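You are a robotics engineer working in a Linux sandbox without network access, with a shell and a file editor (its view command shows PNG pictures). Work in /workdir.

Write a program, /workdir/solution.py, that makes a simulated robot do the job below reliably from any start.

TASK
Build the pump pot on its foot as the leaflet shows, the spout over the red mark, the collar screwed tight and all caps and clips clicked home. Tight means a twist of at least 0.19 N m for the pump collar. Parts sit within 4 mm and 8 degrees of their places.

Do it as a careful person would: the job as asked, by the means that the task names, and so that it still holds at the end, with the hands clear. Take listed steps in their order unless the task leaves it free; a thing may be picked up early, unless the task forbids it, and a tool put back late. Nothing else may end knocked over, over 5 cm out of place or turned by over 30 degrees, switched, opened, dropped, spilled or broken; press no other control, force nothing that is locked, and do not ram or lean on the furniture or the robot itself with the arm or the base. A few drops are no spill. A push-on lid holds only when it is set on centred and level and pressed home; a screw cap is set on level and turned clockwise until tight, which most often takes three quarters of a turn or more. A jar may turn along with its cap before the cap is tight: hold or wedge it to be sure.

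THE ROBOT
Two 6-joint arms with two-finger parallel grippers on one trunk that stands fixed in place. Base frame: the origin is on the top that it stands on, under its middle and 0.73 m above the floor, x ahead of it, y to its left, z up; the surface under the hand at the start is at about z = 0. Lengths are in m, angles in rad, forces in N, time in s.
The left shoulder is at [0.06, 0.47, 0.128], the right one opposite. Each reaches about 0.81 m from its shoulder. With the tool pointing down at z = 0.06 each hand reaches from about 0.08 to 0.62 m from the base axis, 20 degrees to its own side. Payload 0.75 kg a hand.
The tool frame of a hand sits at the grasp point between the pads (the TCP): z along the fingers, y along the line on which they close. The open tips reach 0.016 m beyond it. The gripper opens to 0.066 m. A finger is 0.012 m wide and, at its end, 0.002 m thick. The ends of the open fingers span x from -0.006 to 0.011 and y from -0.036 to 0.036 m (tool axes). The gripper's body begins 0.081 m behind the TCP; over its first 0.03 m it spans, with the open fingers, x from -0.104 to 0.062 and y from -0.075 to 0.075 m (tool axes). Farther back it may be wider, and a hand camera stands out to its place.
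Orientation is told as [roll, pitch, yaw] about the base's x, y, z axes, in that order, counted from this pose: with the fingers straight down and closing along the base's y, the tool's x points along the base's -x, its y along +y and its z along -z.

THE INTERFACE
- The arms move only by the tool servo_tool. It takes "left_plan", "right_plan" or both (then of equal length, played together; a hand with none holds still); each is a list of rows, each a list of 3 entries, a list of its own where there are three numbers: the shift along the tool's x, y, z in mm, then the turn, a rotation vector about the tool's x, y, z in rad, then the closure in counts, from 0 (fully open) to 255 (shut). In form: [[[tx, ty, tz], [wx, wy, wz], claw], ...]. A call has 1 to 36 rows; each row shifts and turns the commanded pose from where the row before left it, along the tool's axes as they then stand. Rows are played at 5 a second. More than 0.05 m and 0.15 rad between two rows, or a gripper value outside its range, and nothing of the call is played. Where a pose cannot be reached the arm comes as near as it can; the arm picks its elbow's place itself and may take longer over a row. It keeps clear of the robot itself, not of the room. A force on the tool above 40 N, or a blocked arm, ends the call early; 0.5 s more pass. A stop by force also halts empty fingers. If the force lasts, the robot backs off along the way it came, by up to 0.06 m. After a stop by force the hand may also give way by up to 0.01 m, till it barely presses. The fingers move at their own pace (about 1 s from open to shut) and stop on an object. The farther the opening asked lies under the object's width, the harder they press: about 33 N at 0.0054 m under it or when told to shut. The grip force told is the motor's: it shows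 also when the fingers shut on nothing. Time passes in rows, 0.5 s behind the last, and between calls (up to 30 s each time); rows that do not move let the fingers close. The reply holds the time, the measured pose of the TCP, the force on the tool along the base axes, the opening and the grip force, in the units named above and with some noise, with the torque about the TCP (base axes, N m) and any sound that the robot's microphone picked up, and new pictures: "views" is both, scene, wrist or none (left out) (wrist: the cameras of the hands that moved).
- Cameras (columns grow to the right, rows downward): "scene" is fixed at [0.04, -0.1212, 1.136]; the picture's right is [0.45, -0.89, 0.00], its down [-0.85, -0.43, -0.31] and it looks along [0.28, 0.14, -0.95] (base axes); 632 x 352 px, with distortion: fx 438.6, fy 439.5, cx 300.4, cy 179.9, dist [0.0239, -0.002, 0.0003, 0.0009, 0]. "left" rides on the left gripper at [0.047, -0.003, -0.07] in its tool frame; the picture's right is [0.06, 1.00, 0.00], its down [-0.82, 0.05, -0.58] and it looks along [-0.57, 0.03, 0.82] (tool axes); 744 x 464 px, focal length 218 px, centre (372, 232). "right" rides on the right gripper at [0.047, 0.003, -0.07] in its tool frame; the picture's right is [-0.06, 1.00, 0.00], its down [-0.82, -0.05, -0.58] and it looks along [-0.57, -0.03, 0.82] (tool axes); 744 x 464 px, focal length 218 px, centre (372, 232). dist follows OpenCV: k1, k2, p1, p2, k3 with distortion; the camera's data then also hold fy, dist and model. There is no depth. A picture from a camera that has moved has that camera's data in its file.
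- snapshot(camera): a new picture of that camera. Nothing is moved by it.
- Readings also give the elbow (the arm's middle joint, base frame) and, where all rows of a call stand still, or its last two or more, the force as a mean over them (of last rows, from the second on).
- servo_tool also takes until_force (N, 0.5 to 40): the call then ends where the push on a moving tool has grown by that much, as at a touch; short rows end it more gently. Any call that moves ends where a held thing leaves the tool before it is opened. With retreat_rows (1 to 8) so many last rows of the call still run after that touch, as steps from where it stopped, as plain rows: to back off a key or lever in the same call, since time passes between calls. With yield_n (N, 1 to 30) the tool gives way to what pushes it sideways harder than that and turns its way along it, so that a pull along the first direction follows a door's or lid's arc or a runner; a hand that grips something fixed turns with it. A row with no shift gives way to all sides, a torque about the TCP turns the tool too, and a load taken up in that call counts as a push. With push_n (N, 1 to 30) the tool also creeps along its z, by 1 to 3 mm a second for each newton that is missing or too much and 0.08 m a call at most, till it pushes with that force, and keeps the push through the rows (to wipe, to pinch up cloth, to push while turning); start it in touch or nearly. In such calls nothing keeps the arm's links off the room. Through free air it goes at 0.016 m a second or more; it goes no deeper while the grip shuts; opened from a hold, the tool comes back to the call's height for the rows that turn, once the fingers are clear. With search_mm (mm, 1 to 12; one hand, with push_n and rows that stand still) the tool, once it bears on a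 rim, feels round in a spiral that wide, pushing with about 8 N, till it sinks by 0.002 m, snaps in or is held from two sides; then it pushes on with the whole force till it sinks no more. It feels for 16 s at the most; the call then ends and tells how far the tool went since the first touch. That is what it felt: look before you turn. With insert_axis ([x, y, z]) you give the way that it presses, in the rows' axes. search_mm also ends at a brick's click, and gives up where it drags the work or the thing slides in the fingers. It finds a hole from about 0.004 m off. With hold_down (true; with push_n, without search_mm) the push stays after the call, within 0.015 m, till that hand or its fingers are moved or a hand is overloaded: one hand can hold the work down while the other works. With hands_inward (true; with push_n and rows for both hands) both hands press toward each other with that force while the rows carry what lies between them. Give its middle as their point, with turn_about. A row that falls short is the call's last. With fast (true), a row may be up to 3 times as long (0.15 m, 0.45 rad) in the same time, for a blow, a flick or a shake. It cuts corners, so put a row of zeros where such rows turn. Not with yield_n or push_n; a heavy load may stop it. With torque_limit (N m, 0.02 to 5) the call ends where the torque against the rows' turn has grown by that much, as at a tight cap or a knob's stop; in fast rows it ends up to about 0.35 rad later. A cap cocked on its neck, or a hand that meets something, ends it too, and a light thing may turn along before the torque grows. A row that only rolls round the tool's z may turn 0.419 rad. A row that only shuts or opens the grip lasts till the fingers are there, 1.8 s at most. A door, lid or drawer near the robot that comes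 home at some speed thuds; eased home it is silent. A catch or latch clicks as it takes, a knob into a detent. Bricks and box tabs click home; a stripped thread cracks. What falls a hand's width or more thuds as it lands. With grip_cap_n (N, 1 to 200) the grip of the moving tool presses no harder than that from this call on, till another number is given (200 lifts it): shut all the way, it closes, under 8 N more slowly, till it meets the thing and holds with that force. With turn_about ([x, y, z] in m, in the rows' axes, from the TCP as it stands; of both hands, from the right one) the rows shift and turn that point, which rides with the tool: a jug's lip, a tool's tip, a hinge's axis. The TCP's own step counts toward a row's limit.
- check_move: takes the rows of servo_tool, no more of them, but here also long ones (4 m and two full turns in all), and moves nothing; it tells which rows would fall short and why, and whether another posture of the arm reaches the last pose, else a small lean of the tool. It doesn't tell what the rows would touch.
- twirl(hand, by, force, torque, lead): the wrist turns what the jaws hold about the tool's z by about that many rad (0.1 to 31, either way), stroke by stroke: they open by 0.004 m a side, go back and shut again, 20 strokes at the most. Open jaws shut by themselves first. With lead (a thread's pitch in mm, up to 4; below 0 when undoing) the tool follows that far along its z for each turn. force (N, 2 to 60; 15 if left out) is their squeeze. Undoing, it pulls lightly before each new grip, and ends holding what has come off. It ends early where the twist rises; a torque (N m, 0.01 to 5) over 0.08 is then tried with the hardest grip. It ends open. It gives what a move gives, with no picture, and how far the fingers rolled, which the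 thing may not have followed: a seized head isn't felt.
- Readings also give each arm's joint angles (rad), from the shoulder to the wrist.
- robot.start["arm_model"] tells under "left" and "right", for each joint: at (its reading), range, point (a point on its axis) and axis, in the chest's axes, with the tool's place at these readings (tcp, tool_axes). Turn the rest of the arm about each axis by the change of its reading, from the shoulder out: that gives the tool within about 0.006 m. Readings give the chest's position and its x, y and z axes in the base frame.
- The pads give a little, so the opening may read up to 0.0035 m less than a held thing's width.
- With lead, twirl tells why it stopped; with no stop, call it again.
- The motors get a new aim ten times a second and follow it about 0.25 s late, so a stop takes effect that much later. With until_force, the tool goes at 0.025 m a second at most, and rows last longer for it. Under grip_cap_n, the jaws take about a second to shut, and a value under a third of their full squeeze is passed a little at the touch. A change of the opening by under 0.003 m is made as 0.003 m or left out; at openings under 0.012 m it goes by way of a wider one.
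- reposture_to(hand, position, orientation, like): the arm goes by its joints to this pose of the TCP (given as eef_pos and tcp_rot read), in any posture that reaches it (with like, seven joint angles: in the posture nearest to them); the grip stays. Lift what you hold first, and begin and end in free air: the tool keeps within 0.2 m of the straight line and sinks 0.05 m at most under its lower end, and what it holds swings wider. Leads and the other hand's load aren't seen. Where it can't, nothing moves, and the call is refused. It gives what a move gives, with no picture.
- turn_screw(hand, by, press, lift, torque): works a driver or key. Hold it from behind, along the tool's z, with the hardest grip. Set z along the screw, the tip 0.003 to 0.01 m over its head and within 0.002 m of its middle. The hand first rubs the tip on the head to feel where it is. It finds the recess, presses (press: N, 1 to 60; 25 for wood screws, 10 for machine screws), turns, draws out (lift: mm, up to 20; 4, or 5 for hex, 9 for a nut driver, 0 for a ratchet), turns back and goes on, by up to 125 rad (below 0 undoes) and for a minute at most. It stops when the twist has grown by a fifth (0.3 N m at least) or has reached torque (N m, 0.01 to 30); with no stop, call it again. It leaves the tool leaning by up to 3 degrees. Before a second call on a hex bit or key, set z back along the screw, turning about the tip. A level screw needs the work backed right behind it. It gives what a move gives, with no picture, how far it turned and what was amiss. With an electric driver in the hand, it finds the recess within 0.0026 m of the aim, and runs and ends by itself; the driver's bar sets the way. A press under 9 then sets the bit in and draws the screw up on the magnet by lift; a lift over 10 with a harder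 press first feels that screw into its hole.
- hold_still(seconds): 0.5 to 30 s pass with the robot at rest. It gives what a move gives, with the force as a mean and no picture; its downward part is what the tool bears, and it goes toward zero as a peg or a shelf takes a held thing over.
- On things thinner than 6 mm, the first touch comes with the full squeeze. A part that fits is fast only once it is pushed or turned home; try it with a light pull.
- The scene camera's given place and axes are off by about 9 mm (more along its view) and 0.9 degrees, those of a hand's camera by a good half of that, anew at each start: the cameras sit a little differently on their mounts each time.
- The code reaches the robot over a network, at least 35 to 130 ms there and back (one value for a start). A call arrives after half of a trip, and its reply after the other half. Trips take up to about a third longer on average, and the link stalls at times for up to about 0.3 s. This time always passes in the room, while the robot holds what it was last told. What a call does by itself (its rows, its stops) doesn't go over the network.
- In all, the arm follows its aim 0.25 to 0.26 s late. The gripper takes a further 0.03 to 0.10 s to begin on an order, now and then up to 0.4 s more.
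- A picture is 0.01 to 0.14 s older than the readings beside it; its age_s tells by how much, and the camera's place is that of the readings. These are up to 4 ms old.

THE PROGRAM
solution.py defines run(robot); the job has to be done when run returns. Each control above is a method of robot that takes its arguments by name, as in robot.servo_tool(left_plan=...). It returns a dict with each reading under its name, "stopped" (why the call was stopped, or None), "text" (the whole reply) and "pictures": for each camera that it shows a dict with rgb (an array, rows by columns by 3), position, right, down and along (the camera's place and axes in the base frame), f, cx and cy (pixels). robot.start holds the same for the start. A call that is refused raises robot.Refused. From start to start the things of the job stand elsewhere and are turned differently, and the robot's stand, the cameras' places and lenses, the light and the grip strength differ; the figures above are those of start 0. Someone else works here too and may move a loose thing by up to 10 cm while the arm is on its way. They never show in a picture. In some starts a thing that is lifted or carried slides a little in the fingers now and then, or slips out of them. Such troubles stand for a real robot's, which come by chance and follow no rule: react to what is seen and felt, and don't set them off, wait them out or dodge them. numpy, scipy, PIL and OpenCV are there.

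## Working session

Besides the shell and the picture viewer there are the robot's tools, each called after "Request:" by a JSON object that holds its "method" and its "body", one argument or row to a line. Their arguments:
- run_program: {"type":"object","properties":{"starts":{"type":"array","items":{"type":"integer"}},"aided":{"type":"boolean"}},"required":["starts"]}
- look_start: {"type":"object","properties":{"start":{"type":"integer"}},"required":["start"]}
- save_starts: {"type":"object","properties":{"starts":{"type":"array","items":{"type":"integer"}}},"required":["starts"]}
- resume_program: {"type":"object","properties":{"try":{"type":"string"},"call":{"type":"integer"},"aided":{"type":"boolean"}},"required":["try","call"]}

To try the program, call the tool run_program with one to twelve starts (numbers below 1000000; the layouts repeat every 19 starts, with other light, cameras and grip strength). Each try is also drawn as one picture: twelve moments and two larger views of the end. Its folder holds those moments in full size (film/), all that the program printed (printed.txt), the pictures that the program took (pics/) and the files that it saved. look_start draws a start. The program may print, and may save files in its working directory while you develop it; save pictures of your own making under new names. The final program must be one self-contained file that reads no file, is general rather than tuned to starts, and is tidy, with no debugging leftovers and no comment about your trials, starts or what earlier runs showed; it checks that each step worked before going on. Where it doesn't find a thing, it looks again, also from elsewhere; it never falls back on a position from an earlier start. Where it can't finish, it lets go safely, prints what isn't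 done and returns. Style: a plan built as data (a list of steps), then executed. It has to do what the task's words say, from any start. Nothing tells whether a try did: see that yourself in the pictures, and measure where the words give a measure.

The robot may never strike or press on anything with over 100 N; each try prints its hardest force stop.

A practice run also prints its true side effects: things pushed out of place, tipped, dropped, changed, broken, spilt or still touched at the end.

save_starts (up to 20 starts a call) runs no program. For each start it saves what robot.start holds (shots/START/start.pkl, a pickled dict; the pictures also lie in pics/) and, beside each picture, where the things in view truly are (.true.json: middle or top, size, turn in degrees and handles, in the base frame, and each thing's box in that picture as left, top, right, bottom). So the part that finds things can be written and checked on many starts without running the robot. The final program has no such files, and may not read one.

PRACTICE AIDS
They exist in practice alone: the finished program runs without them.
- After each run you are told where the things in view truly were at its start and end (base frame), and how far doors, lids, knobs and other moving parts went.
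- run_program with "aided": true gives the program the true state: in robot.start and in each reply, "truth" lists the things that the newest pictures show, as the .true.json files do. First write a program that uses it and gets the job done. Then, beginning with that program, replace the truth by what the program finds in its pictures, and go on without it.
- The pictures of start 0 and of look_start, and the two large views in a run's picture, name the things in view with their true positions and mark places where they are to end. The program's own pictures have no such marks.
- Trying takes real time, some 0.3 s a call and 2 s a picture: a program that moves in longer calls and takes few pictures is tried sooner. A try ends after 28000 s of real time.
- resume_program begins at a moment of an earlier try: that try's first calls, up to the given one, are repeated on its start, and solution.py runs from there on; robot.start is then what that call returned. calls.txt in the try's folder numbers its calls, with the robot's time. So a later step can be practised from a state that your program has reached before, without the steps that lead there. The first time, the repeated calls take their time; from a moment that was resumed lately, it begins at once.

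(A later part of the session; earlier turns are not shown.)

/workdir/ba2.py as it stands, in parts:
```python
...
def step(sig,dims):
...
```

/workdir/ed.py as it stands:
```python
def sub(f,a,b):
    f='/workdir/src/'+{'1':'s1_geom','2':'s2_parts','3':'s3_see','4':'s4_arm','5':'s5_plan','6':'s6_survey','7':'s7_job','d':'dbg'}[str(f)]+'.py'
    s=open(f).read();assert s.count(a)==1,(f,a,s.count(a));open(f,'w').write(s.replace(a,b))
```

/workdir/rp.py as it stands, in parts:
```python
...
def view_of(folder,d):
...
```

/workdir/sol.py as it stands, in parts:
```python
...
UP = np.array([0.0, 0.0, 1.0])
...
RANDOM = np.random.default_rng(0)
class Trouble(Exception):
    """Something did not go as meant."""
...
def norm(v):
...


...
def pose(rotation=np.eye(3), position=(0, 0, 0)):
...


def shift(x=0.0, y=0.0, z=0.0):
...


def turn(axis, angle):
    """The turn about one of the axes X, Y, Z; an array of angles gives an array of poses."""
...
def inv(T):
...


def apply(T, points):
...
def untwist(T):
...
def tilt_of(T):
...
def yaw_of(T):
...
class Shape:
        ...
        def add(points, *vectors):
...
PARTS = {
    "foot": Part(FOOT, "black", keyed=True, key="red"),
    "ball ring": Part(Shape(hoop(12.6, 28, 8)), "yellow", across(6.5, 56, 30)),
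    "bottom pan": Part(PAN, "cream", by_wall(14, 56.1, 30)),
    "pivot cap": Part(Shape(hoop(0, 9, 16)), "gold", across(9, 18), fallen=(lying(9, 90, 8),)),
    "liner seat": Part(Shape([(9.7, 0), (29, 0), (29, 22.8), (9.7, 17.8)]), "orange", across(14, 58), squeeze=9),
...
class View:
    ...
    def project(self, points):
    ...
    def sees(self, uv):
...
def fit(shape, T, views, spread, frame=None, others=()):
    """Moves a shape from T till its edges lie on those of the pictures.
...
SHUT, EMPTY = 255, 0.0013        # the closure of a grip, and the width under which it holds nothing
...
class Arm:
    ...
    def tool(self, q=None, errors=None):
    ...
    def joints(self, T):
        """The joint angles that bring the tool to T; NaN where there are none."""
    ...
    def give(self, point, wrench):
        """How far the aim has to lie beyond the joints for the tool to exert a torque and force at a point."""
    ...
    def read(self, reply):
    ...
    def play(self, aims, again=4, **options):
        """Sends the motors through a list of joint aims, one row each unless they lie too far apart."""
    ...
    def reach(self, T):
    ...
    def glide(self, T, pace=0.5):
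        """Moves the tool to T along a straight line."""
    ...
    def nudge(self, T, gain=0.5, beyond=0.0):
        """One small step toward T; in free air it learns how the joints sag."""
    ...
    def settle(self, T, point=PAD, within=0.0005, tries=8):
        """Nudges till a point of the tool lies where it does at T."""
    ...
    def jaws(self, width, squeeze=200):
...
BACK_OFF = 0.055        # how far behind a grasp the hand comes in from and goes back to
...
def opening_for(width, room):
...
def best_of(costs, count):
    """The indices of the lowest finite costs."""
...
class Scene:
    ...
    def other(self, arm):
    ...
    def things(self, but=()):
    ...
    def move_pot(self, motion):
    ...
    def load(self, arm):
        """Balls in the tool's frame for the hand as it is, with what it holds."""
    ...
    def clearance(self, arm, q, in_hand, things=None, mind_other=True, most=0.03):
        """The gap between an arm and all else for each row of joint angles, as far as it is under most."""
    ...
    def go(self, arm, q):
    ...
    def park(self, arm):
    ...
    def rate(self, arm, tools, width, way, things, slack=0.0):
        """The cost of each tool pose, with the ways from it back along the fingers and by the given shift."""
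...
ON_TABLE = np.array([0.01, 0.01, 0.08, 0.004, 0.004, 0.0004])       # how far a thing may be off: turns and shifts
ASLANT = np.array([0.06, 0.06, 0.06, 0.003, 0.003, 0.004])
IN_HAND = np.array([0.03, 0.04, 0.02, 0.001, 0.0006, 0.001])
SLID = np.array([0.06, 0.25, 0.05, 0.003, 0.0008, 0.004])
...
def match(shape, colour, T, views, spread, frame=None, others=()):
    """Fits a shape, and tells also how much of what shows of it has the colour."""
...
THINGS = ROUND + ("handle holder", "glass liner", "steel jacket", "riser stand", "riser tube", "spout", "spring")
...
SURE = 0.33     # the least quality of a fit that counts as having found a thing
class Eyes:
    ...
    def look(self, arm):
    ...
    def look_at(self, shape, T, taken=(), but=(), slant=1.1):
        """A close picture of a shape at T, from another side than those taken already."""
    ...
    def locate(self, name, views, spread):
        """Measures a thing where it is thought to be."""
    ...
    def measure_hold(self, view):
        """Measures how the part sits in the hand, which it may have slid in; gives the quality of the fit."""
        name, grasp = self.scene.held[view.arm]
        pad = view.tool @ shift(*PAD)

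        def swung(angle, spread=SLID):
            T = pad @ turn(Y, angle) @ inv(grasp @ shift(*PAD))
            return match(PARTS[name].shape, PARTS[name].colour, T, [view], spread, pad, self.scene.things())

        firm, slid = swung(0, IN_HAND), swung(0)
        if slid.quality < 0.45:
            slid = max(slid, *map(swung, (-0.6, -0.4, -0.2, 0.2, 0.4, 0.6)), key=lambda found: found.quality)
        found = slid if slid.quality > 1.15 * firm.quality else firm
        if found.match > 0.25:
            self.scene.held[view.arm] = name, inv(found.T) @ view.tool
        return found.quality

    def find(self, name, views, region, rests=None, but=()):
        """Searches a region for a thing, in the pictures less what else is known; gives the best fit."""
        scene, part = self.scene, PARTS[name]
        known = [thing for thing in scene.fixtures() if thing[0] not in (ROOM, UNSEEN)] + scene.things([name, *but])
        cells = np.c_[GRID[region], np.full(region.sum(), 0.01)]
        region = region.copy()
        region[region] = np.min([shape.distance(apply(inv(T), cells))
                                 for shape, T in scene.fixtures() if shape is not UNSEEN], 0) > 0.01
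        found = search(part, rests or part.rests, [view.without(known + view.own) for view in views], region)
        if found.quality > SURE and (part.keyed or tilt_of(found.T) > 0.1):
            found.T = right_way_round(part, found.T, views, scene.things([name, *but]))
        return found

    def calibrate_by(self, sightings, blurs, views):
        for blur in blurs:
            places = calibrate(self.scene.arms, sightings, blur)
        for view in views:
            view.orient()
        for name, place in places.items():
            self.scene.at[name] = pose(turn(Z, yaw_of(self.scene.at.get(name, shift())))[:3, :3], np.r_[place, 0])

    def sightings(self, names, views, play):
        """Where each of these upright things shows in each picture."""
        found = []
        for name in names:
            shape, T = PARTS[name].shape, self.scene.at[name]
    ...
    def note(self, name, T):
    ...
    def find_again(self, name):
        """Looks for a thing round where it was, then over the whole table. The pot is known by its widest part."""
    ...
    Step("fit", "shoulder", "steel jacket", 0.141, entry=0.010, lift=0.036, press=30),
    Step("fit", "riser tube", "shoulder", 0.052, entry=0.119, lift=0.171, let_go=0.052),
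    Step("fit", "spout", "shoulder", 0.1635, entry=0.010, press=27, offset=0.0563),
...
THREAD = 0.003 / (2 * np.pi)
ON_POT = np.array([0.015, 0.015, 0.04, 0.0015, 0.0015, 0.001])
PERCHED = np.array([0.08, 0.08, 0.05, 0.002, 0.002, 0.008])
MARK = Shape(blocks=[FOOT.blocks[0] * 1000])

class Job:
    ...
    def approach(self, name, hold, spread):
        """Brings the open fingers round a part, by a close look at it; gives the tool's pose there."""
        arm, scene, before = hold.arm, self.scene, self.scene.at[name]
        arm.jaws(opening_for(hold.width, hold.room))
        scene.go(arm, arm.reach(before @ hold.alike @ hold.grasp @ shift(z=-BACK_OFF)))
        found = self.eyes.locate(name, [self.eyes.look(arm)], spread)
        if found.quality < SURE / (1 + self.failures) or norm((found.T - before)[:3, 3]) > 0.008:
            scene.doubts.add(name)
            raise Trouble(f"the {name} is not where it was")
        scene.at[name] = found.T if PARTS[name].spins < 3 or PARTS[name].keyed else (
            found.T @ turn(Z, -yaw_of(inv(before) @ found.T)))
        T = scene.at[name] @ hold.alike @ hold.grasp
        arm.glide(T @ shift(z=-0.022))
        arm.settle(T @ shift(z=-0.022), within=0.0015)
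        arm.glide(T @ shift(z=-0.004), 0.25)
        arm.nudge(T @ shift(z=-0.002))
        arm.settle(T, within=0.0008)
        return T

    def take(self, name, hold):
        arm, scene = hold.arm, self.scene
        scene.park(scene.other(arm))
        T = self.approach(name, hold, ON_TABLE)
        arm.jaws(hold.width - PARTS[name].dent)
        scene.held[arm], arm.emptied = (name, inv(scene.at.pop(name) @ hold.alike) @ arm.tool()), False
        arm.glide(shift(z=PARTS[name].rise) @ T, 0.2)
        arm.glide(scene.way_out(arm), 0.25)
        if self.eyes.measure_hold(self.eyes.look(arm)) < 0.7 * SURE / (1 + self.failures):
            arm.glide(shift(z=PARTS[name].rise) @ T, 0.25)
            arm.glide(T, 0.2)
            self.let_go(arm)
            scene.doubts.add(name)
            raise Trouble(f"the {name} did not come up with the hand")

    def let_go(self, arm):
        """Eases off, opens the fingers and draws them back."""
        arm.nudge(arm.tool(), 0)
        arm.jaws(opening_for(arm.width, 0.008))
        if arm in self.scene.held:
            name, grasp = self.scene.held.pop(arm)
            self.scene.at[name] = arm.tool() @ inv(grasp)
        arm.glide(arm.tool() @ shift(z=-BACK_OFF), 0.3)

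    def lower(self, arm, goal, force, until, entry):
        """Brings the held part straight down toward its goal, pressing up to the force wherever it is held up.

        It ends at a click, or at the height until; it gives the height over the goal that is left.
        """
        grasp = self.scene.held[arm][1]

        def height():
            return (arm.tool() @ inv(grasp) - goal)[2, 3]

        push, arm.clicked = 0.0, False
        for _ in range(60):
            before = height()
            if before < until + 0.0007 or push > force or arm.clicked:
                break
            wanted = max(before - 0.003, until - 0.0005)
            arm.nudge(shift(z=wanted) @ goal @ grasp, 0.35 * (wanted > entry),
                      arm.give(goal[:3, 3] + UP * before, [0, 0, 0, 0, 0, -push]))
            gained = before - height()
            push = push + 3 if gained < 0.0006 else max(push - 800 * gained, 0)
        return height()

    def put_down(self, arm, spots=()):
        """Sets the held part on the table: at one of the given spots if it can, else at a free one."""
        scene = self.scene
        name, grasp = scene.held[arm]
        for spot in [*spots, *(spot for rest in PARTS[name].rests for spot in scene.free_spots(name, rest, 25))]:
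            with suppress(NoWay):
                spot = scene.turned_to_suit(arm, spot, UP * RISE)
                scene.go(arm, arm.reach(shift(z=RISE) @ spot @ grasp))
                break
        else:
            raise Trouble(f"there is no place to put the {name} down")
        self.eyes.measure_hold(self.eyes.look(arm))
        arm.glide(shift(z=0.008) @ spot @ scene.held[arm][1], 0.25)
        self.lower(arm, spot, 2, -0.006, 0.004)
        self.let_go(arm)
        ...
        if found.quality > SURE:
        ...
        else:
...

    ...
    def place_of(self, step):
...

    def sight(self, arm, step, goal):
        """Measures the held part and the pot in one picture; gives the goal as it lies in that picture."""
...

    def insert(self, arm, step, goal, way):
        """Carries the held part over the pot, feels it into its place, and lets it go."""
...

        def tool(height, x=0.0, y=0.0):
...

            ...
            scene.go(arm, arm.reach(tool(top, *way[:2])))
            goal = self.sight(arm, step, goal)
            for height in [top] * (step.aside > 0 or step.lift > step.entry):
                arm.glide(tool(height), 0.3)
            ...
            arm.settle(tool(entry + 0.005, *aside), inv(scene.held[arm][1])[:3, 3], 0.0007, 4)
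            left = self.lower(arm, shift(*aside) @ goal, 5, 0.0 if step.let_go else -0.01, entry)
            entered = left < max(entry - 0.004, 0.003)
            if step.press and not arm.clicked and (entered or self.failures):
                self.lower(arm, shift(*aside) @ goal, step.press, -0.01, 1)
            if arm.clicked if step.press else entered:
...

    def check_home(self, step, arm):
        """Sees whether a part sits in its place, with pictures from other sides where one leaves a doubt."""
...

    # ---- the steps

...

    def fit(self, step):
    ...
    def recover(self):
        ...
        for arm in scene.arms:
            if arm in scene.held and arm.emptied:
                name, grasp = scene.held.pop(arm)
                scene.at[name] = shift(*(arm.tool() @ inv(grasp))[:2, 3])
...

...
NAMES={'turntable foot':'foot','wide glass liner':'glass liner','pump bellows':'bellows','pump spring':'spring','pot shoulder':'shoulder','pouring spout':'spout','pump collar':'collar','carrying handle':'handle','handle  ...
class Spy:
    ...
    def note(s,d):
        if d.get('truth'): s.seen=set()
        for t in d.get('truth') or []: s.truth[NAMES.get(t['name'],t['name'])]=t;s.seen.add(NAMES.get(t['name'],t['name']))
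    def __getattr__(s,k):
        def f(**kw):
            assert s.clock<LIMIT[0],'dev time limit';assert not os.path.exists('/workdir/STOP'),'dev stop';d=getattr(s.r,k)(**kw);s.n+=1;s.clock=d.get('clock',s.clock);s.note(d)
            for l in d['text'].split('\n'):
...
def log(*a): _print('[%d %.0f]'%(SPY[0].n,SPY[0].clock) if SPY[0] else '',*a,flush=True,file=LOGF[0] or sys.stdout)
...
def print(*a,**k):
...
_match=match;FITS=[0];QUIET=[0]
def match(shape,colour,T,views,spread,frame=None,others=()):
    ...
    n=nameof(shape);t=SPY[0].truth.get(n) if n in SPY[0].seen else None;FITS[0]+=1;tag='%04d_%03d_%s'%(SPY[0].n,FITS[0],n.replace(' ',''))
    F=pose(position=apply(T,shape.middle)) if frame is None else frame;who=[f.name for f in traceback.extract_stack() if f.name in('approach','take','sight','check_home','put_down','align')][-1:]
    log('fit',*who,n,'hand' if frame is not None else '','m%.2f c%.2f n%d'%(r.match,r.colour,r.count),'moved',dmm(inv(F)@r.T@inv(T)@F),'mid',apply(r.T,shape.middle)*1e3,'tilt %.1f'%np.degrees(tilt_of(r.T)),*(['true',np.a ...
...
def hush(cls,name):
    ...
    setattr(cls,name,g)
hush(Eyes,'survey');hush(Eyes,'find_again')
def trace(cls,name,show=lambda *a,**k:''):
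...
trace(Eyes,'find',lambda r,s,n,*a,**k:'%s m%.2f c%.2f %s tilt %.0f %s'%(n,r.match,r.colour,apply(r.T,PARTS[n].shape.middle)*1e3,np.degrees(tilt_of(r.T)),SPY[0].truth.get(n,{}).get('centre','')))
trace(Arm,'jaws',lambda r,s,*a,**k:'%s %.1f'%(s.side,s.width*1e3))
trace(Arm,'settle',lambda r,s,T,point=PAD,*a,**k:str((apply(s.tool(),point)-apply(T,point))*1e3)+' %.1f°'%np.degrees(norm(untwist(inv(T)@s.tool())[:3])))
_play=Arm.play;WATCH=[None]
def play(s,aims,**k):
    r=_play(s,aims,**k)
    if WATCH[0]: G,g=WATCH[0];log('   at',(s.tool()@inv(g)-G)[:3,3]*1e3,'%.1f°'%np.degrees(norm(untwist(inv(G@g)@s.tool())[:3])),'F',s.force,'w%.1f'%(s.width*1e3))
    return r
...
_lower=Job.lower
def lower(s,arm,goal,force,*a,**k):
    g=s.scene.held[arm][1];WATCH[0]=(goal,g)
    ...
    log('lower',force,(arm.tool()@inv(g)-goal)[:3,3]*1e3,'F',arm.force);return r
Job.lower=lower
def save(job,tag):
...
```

```bash
cd /workdir; cat > e.py <<'E'
from ed import sub
import re
sub(6,'''        """Measures how the part sits in the hand, which it may have slid in; gives the quality of the fit."""''',
'''        """Measures how the part sits in the hand, which it may have slid in; gives how well the edges match."""''')
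sub(6,'''            self.scene.held[view.arm] = name, inv(found.T) @ view.tool
        return found.quality
''','''            self.scene.held[view.arm] = name, inv(found.T) @ view.tool
        return found.match

    def measure_seat(self, name, goal, highest, views):
        """Measures a part that has been let go: at its goal, or caught anywhere up to that far above it."""
        def tried(height, spread):
            self.scene.at[name] = shift(z=height) @ goal
            found = self.locate(name, views, spread)
            found.match *= found.count / (found.count + 15) * (1 if spread is ON_POT else 0.83)
            return found

        fits = [tried(0, ON_POT), tried(0, PERCHED)]
        if fits[0].quality < 0.45:
            fits += [tried(height, PERCHED) for height in np.arange(0.008, highest + 0.006, 0.008)]
        found = max(fits, key=lambda found: found.quality)
        self.scene.at[name] = found.T
        return found

    def review(self, view):
        """Doubts the things on the table that ought to show well in a picture and do not."""
        scene = self.scene
        for name in set(THINGS) - set(scene.pot) - scene.doubts & set(scene.at):
            shape, T = PARTS[name].shape, scene.at[name]
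            if norm(T[:3, 3] - view.T[:3, 3]) < 0.4 and view.sees(view.project(apply(T, shape.points))).mean() > 0.8:
                found = self.locate(name, [view], ON_TABLE)
                if found.count > 40 and found.quality < 0.1:
                    scene.doubts.add(name)
''')
sub(6,'''IN_HAND = ''','''ON_POT = np.array([0.015, 0.015, 0.04, 0.0015, 0.0015, 0.001])
PERCHED = np.array([0.1, 0.1, 0.05, 0.002, 0.002, 0.005])
IN_HAND = ''')
sub(7,'''ON_POT = np.array([0.015, 0.015, 0.04, 0.0015, 0.0015, 0.001])
PERCHED = np.array([0.08, 0.08, 0.05, 0.002, 0.002, 0.008])
''','''DRAG = 2.5              # the force that a hand reads as it goes down through free air
''')
sub(7,'''        arm.jaws(hold.width - PARTS[name].dent)
        scene.held[arm], arm.emptied = (name, inv(scene.at.pop(name) @ hold.alike) @ arm.tool()), False
''','''        scene.held[arm] = name, inv(scene.at.pop(name) @ hold.alike) @ arm.tool()
        arm.jaws(0, PARTS[name].squeeze)
''')
sub(7,'''< 0.7 * SURE / (1 + self.failures):
            arm.glide(shift(z=PARTS''','''< SURE / (1 + self.failures):
            arm.glide(shift(z=PARTS''')
sub(7,'''did not come up with the hand''','''does not sit right in the hand''')
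sub(7,'''        arm.jaws(opening_for(arm.width, 0.008))
        if arm in''','''        gripped, opening = arm.width, opening_for(arm.width, 0.008)
        arm.jaws(opening)
        if arm.width < opening - 0.003:         # the fingers are not to stay wedged in anything
            arm.jaws((gripped + arm.width) / 2)
        if arm in''')
s=open('src/s7_job.py').read()
a=s.index('    def lower(');b=s.index('    def put_down(')
s=s[:a]+'''    def lower(self, arm, T, point, force, until=-0.01, free=1.0):
        """Brings the tool straight down toward T, till a click, a push of that force, or the height until.

        Heights are those of a point in the tool's frame, over where it lies at T; above the height free it is in
        free air. It gives the height that is left.
        """
        def height():
            return (apply(arm.tool(), point) - apply(T, point))[2]

        push, arm.clicked = 0.0, False
        for _ in range(90):
            before = height()
            if before < until + 0.0007 or push > force + 12 or arm.clicked:
                break
            wanted = max(before - 0.003, until)
            arm.nudge(shift(z=wanted) @ T, 0.35 * (wanted > free),
                      arm.give(apply(arm.tool(), point), [0, 0, 0, 0, 0, -push]))
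            felt = arm.force[2] - DRAG
            if felt > force and before - height() < 0.0008:
                break
            push += (height() - wanted) * (1000 if min(felt, force - 7) > 3 else 400 * (wanted <= free))
        return height()

    def lower_part(self, arm, goal, *limits):
        grasp = self.scene.held[arm][1]
        return self.lower(arm, goal @ grasp, inv(grasp)[:3, 3], *limits)

'''+s[b:]
s=s.replace("self.lower(arm, spot, 2, -0.006, 0.004)","self.lower_part(arm, spot, 3, -0.006, 0.004)")
s=s.replace("left = self.lower(arm, shift(*aside) @ goal, 5,","left = self.lower_part(arm, shift(*aside) @ goal, 4,")
s=s.replace("self.lower(arm, shift(*aside) @ goal, step.press, -0.01, 1)","self.lower_part(arm, shift(*aside) @ goal, step.press)")
a=s.index('    def sight(');b=s.index('    def insert(')
s=s[:a]+'''    def sight(self, arm, step, goal, peep=False):
        """Measures the held part and the pot in one picture; gives the goal as it lies in that picture.

        With peep, the hand goes aside for a look at the pot if the part hides it.
        """
        view, scene = self.eyes.look(arm), self.scene
        if self.eyes.measure_hold(view) < 0.6 * SURE / (1 + self.failures):
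            self.put_down(arm)
            raise Trouble(f"the {step.part} is not to be seen in the hand")
        before, found = self.place_of(step), self.eyes.locate(step.on, [view], ON_POT)
        for side in (0.08, -0.08):
            q = arm.joints(shift(*view.tool[:2, 1] * side, 0.01) @ view.tool)
            if peep and found.count < 60 and np.isfinite(q).all() and scene.clearance(arm, q[None], scene.load(arm)) > 0.01:
                scene.go(arm, q)
                found = self.eyes.locate(step.on, [self.eyes.look(arm)], ON_POT)
                scene.go(arm, view.q)
        if found.quality > 0.5 * SURE and found.count > 30:
            scene.move_pot(shift(*(found.T - scene.at[step.on])[:2, 3]))
            scene.at[step.on] = scene.at[step.on] @ turn(Z, yaw_of(inv(scene.at[step.on]) @ found.T) * PARTS[step.on].keyed)
        elif found.count > 100 * (1 + self.failures):
            scene.doubts.add("foot")
            raise Trouble("the pot is not where it was")
        return self.place_of(step) @ inv(before) @ goal

'''+s[b:]
s=s.replace('''            goal = self.sight(arm, step, goal)
            for height in''','''            goal = self.sight(arm, step, goal, peep=True)
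            for height in''')
a=s.index('    def check_home(');b=s.index('    # ---- the steps')
s=s[:a]+'''    def ease_down(self, step):
        """Presses on the high side of a ring that has caught on its way down; gives the arm that did it."""
        scene, profile = self.scene, PARTS[step.part].shape.profile
        T, choices = scene.at[step.part], []
        side, lean, heading, roll = RANDOM.uniform((-0.6, 0, -1, -np.pi), (0.6, 1.1, 1, np.pi), (500, 4)).T
        sides = turn(Z, np.arctan2(-T[1, 2], -T[0, 2]) + side)
        tools = sides @ turn(Z, heading) @ turn(Y, np.pi + lean) @ turn(Z, roll)
        inward = (tools[:, :3, 0] * sides[:, :3, 0]).sum(1) < 0
        corners = np.where(inward[:, None], (0.0083, 0, 0.016), (-0.0021, 0, 0.016))
        spots = scene.at[step.on][:3, 3] + sides[:, :3, 0] * (profile[:, 0].min() + 0.0012)
        spots[:, 2] = max(T[2, 3] - 0.012, step.height + 0.001) + profile[:, 1].max()
        tools[:, :3, 3] = spots - (tools[:, :3, :3] @ corners[..., None])[..., 0]
        start = T[2, 3] + profile[:, 0].max() * tilt_of(T) + profile[:, 1].max() + 0.01 - spots[0, 2]
        for arm in scene.arms:
            costs = scene.rate(arm, tools, 0.002, UP * start, scene.things([step.part]), 0.001) + 2 * side ** 2 + lean ** 2
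            choices += [(costs[k], arm, tools[k], corners[k]) for k, in best_of(costs, 1)]
        if not choices:
            raise Trouble(f"no finger gets at the {step.part}")
        _, arm, end, corner = min(choices, key=lambda choice: choice[0])
        scene.park(scene.other(arm))
        arm.jaws(0.001)
        scene.go(arm, arm.reach(shift(z=start) @ end @ shift(z=-0.03)))
        found = self.eyes.locate(step.on, [self.eyes.look(arm)], ON_POT)
        if found.quality > SURE:
            end = shift(*(found.T - scene.at[step.on])[:2, 3]) @ end
        arm.glide(shift(z=start) @ end, 0.25)
        arm.settle(shift(z=start) @ end, corner)
        self.lower(arm, end, corner, 7, 0.0, start - 0.008)
        arm.glide(shift(z=0.005) @ arm.tool() @ shift(z=-BACK_OFF), 0.3)
        arm.jaws(0.04)
        return arm

    def check_home(self, step, arm):
        """Sees to it that a part sits in its place, with pictures from other sides where one leaves a doubt."""
        scene, name, goal = self.scene, step.part, self.place_of(step)
        views = [self.eyes.look(arm)]
        self.eyes.review(views[0])
        for _ in range(12):
            found = self.eyes.measure_seat(name, goal, step.entry, views)
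            seen = found.quality > (SURE if len(views) == 1 else 0.7 * SURE)
            if seen and abs(found.T - goal)[:3, 3].max() < 0.0035 and tilt_of(found.T) < 0.1:
                scene.at[name] = pose(turn(Z, yaw_of(found.T))[:3, :3], np.r_[found.T[:2, 3], step.height])
                return
            if len(views) < 3:
                scene.at[name] = found.T if seen else goal
                views.append(self.eyes.look_at(PARTS[name].shape, scene.at[name], views, [name]))
            elif seen and step.let_go and found.T[2, 3] < step.height + step.entry - 0.002:
                views = [self.eyes.look(self.ease_down(step))]
            else:
                break
        if not seen:
            scene.doubts.add(name)
        raise Trouble(f"the {name} does not sit in its place")

'''+s[b:]
s=s.replace('''            if arm in scene.held and arm.emptied:
''','''            if arm in scene.held and arm.width < EMPTY:
''')
s=s.replace('''        found = self.eyes.locate(name, [self.eyes.look(arm)], spread)
        if found.quality < SURE / (1 + self.failures) or''','''        view = self.eyes.look(arm)
        found = self.eyes.locate(name, [view], spread)
        if found.quality < SURE / (1 + self.failures) or''')
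s=s.replace('''        T = scene.at[name] @ hold.alike @ hold.grasp
        arm.glide''','''        self.eyes.review(view)
        if any(norm((scene.at[other] - before)[:2, 3]) < 0.25 for other in scene.doubts) and not self.failures:
            raise Trouble(f"something near the {name} has been moved")
        T = scene.at[name] @ hold.alike @ hold.grasp
        arm.glide''')
s=s.replace('entry=0.119, lift=0.171, let_go=0.052)','entry=0.119, lift=0.171, let_go=0.054)')
open('src/s7_job.py','w').write(s)
s=open('src/dbg.py').read()
a=s.index('def lower(s,arm');b=s.index('Job.lower=lower')
s=s[:a]+'''def lower(s,arm,T,point,force,*a,**k):
    WATCH[0]=(T,point)
    try: r=_lower(s,arm,T,point,force,*a,**k)
    finally: WATCH[0]=None
    log('lower',force,(apply(arm.tool(),point)-apply(T,point))*1e3,'F',arm.force);return r
'''+s[b:]
s=s.replace("G,g=WATCH[0];log('   at',(s.tool()@inv(g)-G)[:3,3]*1e3,'%.1f°'%np.degrees(norm(untwist(inv(G@g)@s.tool())[:3]))","G,g=WATCH[0];log('   at',(apply(s.tool(),g)-apply(G,g))*1e3,'%.1f°'%np.degrees(norm(untwist(inv(G)@s.tool())[:3]))")
s=s.replace("def play(s,aims,**k):\n    r=_play(s,aims,**k)","def play(s,aims,*a,**k):\n    r=_play(s,aims,*a,**k)")
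s=s.replace("'put_down','align')]","'put_down','align','ease_down')]")
s=s.replace("hush(Eyes,'survey');","hush(Eyes,'survey');hush(Eyes,'review');")
s=s.replace("trace(Arm,'jaws'","trace(Eyes,'review',lambda r,s,*a:s.scene.doubts or '')\ntrace(Arm,'jaws'")
s=s.replace('''        for t in d.get('truth') or []: s.truth''','''        for t in d.get('truth') or []:
            o=s.truth.get(NAMES.get(t['name'],t['name']))
            if o and SPY[0] and norm(np.array(o['centre'])-t['centre'])>.012 and max(o['centre'][2],t['centre'][2])<.08 and abs(o['centre'][2]-t['centre'][2])<.003: log('MOVED',t['name'],o['centre'],t['centre'])
            s.truth''')
open('src/dbg.py','w').write(s)
E
python e.py; cat src/s[0-9]*.py src/dbg.py > sol.py
cat > t6.py <<'E'
# review statistics
from rp import *
import sys
out={};seen=set()
for p in sorted(glob.glob('runs/%s*/fits/*.pkl'%sys.argv[1])):
    n,T,vs,spread,frame,others,R,t=pickle.load(open(p,'rb'))
    if frame is not None or len(vs)>1 or (p[:17],vs[0]['tag']) in seen or not (np.allclose(spread,ON_TABLE) or np.allclose(spread,PERCHED)or spread[0]==.08): continue
    seen.add((p[:17],vs[0]['tag']));v=view_of(os.path.dirname(p),vs[0])
    th=[(k,a) for k,a in others if k in PARTS]+[(n,R)]
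    foot=dict(th).get('foot')
    for k,A in th:
        if k not in THINGS or k==n or norm((A-foot)[:2,3])<.07 : continue
        S=PARTS[k].shape
        if norm(A[:3,3]-v.T[:3,3])<.4 and v.sees(v.project(apply(S is S and A,S.points))).mean()>.8:
            r=sol._match(S,PARTS[k].colour,A,[v],ON_TABLE,None,[(PARTS[o].shape,a) for o,a in th if o!=k])
            B=shift(.05,.03)@A;w=sol._match(S,PARTS[k].colour,B,[v],ON_TABLE,None,[(PARTS[o].shape,a) for o,a in th if o!=k])
            if r.count>40: out.setdefault(k,[]).append((r.quality,w.quality if w.count>40 else np.nan))
            if r.count>40 and r.quality<.2: print(p[5:15],vs[0]['tag'],k,'m%.2f c%.2f n%d'%(r.match,r.colour,r.count),'d%.2f'%norm(A[:3,3]-v.T[:3,3]))
np.set_printoptions(precision=2)
for k,v in out.items(): v=np.array(v);print(k,len(v),np.percentile(v[:,0],[0,10,50]),'wrong place',np.nanpercentile(v[:,1],[50,90,100]))
E
time python t6.py 030
```

```text
liner seat 6 [0.68 0.69 0.74] wrong place [0.01 0.03 0.04]
pivot cap 3 [0.57 0.57 0.6 ] wrong place [0.12 0.22 0.25]
bottom pan 1 [0.54 0.54 0.54] wrong place [0.05 0.05 0.05]
shoulder 4 [0.56 0.58 0.63] wrong place [0.1 0.1 0.1]
bellows 12 [0.6  0.6  0.61] wrong place [0.01 0.04 0.05]
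riser tube 9 [0.5  0.55 0.61] wrong place [0.06 0.1  0.15]
push plate 18 [0.53 0.65 0.73] wrong place [0.   0.03 0.08]
riser stand 19 [0.48 0.62 0.68] wrong place [0.12 0.28 0.33]
neck seal 17 [0.56 0.65 0.68] wrong place [0.02 0.03 0.03]
handle holder 26 [0.43 0.52 0.61] wrong place [0.03 0.05 0.1 ]
spout 7 [0.64 0.65 0.69] wrong place [0.   0.01 0.01]
collar 9 [0.71 0.71 0.75] wrong place [0.03 0.06 0.07]
spring 11 [0.58 0.61 0.68] wrong place [0.18 0.45 0.52]
press cap 2 [0.7  0.7  0.71] wrong place [0. 0. 0.]
real	0m9.975s
user	0m14.542s
sys	0m0.152s
```

```bash
cd /workdir; sed -i 's/<.4 and v.sees/<.5 and v.sees/; s/mean()>.8/mean()>.5/; s/r.quality<.2:/r.quality<.33:/' t6.py; time python t6.py 030
```

```text
030_start0 0325_45 spout m0.30 c0.39 n48 d0.19
neck seal 25 [0.49 0.62 0.68] wrong place [0.02 0.03 0.06]
liner seat 10 [0.67 0.67 0.71] wrong place [0.01 0.03 0.05]
pivot cap 3 [0.57 0.57 0.6 ] wrong place [0.12 0.21 0.24]
bottom pan 1 [0.54 0.54 0.54] wrong place [0.06 0.06 0.06]
shoulder 13 [0.55 0.56 0.61] wrong place [0.12 0.26 0.26]
bellows 22 [0.39 0.49 0.6 ] wrong place [0.01 0.04 0.06]
handle holder 39 [0.43 0.52 0.62] wrong place [0.03 0.06 0.27]
riser tube 20 [0.39 0.55 0.62] wrong place [0.06 0.09 0.13]
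spout 10 [0.12 0.57 0.67] wrong place [0.   0.01 0.01]
push plate 24 [0.53 0.63 0.69] wrong place [0.   0.02 0.08]
riser stand 27 [0.48 0.62 0.67] wrong place [0.13 0.26 0.3 ]
collar 21 [0.64 0.66 0.72] wrong place [0.03 0.08 0.1 ]
spring 15 [0.56 0.58 0.64] wrong place [0.15 0.44 0.51]
glass liner 1 [0.55 0.55 0.55] wrong place [0.23 0.23 0.23]
trim band 1 [0.76 0.76 0.76] wrong place [0.02 0.02 0.02]
steel jacket 2 [0.69 0.69 0.7 ] wrong place [0.31 0.35 0.37]
press cap 4 [0.48 0.55 0.7 ] wrong place [0. 0. 0.]
real	0m14.455s
user	0m20.219s
sys	0m0.136s
```

```bash
cd /workdir; cat > e.py <<'E'
from ed import sub
sub(6,'< 0.4 and view.sees(view.project(apply(T, shape.points))).mean() > 0.8','< 0.5 and view.sees(view.project(apply(T, shape.points))).mean() > 0.5')
sub(6,'found.count > 40 and found.quality < 0.1','found.count > 50 and found.quality < 0.85 * SURE')
sub(7,'''                for name in sorted(self.scene.doubts):
                    self.eyes.find_again(name)
''','''                for name in sorted(self.scene.doubts):
                    if not self.eyes.find_again(name) and name in self.scene.pot + [step.part]:
                        raise Trouble(f"the {name} is nowhere to be seen")
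                    self.scene.doubts.discard(name)
''')
sub(6,'''        if name not in scene.doubts:
            return
''','''        if name not in scene.doubts:
            return True
''')
sub(6,'''            raise Trouble(f"the {name} is nowhere to be seen")
        scene.doubts.discard(name)
''','''            return False
        scene.doubts.discard(name)
''')
sub(6,'''            self.note(marker, found.T)''','''            self.note(marker, found.T)
        return True''')
sub(6,'''then over the whole table. The pot is known by its widest part."""''','''then over the whole table; tells whether it is found."""''')
sub(6,'''        if name in scene.pot:
            marker = ''','''        if name in scene.pot:       # the pot is known by its widest part
            marker = ''')
E
python e.py; cat src/s[0-9]*.py src/dbg.py > sol.py; cat kin.py why.py
```

```text
from sv import *
import sol,types
ST=dict(t=0,gap=9,turned=0)
def play(s,aims,**k):
    sc=JOB[0].scene;qs=np.array([a-s.sag-s.way*FRICTION if a is not s.aim else s.q for a in aims])
    ST['t']+=.65+.2*len(aims)
    if len(aims)>8 and ST.get('go'): ST['gap']=min(ST['gap'],sc.clearance(s,qs,sc.load(s)).min())
    if not ST.get('hold'): s.q=qs[-1]
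    s.aim=aims[-1];s.width=max(FULL_OPEN*(1-s.claw/255),ST.get('w',{}).get(s,0));return {}
Arm.play=play;Arm.give=lambda *a:0*a[0].q
_jaws=Arm.jaws
def jaws(s,w):
    if ST.get('screw') and w==0: ST['turned']+=1;s.torque=np.array([0,0,0.]);w=.058
    ST['w']={};_jaws(s,w if w>0 else .012);ST['t']+=1
Arm.jaws=jaws
_nudge=Arm.nudge
def nudge(s,T,*a):
    _nudge(s,T,*a)
    if ST.get('screw'): s.torque=-s.tool()[:3,2]*(ST['turned']>10)*.7
Arm.nudge=nudge
_go=Scene.go
def go(s,arm,q):
    ST['go']=1
    try: _go(s,arm,q)
    finally: ST['go']=0
Scene.go=go
Eyes.look=lambda s,arm:types.SimpleNamespace(arm=arm,T=arm.tool()@arm.lens())
def locate(s,name,views,spread):
    T=s.scene.at[name]
    if ST.get('align') and name=='shoulder': ST['align']=0;T=T@turn(Z,.1)
    return Fit(T,1,500,1)
Eyes.locate=locate;Eyes.measure_hold=lambda s,v:1.
def lower(s,arm,goal,force,until,entry):
    arm.nudge(goal@s.scene.held[arm][1]);arm.clicked=True;ST['t']+=8;return 0
Job.lower=lower
_take=Job.take
def take(s,name,hold):
    _take(s,name,hold);hold.arm.width=hold.width;ST['w']={hold.arm:hold.width};ST['mv'].append('%s%s %.1f p%.0f'%('' if name==ST['name'] else name+' ',hold.arm.side[0],hold.cost,np.degrees(np.pi-tilt_of(hold.grasp))))
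Job.take=take
sol.log=lambda *a:None
JOB=[0]
for n in map(int,sys.argv[1:]):
    job,V,tr=loadscene(n);JOB[0]=job;ST.update(t=0,turned=0);del V
    for k,step in list(enumerate(PLAN))[1:]:
        ST.update(gap=9,mv=[],name=step.part,screw=step.action=='screw',align=step.action=='align');t0=time.time()
        ok=job.carry_out(step)
        print(n,k,'%-12s'%step.part,'OK ' if ok else 'FAIL','f%d'%job.failures,ST['mv'],'gap %.0f'%(ST['gap']*1e3),'t%.0f'%ST['t'],'cpu %.1f'%(time.time()-t0),flush=True)
        if not ok:
            job.scene.held={};job.scene.at[step.part]=job.place_of(step);job.scene.pot.append(step.part)
            for a in job.scene.arms: a.q=a.home.copy()
from sv import *
def advance(job,name):
    sc=job.scene
    for st in PLAN[1:]:
        if st.part==name: return st
        if st.action=='fit': sc.at[st.part]=job.place_of(st);sc.pot.append(st.part)
def why(sc,name,T,rise,room):
    part=PARTS[name]
    for arm in sc.arms:
        G=(T@part.grasps).reshape(-1,4,4);W=np.repeat(part.widths,part.spins);P=np.repeat(part.slants,part.spins)
        st=np.array([G,G@shift(z=-BACK_OFF),shift(z=rise)@G]);q=arm.joints(st);ok=~np.isnan(q).any(-1);res=[]
        for k in np.nonzero(ok.all(0))[0]:
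            m,r=arm.balls(q[:,k],hand_balls(opening_for(W[k],room)));d={'table':(m[:,4:,2]-r[4:]).min()}
            for n,(sh,A) in list(zip(['baseL','baseR','mast','room','leaf'],sc.fixtures()))+[(n,(PARTS[n].shape,T if n==name else A)) for n,A in sc.at.items()]:
                if norm(apply(A,sh.middle)-T[:3,3])<sh.radius+.4: d[n]=(sh.distance(apply(inv(A),m[:,4:].reshape(-1,3))).reshape(3,-1)-r[4:]).min()
            b=min(d,key=d.get);res.append((round(d[b]*1e3,1),b,int(np.degrees(P[k]))))
        print('   ',arm.side,'ik',ok.sum(1),ok.all(0).sum(),sorted(res)[::-1][:5])
if __name__=='__main__':
  ims=[]
  for a in sys.argv[1:]:
    n,name=a.split(':');job,V,tr=loadscene(int(n),True);sc=job.scene;T=sc.at[name];sh=PARTS[name].shape
    ims.append(overlay(best_views(V,sh,T)[0],sh,[T],n=380,half=.2))
    st=advance(job,name);print(n,name,apply(T,sh.middle)*1e3,'z',T[:3,2].round(2).tolist(),'yaw',np.degrees(yaw_of(T)).round(),'shelf',sc.at['shelf'][:2,3]*1e3,'foot',sc.at['foot'][:2,3]*1e3,np.degrees(yaw_of(sc.at['foot'])).round())
    why(sc,name,T,PARTS[name].rise,ROOMY)
    for al in PARTS[name].alike: why(sc,name,T@al,PARTS[name].rise,ROOMY)
    print('  goal');why(sc,name,shift(z=st.let_go)@job.place_of(st),max(st.lift,st.entry)-st.let_go+HOVER,.008)
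  sheet(ims,4)
```

```bash
cd /workdir && ls && wc -l src/*
```

```text
arm0.py
arm1.py
ba1.py
ba2.py
base.py
cal1.py
dev.py
e.py
ed.py
ex0.py
ex1.py
ex2.py
ex3.py
ex3b.py
ex4.py
ex5.py
kin.py
leafposes.py
lg
log.txt
m1.py
m_survey.py
mk
o1.txt
o2.txt
o3.txt
o4.txt
pf.py
pics
plan1.py
plan_leaf.py
plot.py
rect.py
rp.py
runs
sh.py
shapes1.py
shapes2.py
shots
sol.py
solution.py
src
src_bak1
start0
sv.py
t.py
t2.py
t3.py
t4.py
t5.py
t6.py
t7.py
v
vis1.py
vw.py
why.py
   105 src/dbg.py
   214 src/s1_geom.py
   126 src/s2_parts.py
   193 src/s3_see.py
   205 src/s4_arm.py
   272 src/s5_plan.py
   421 src/s6_survey.py
   418 src/s7_job.py
  1954 total
```

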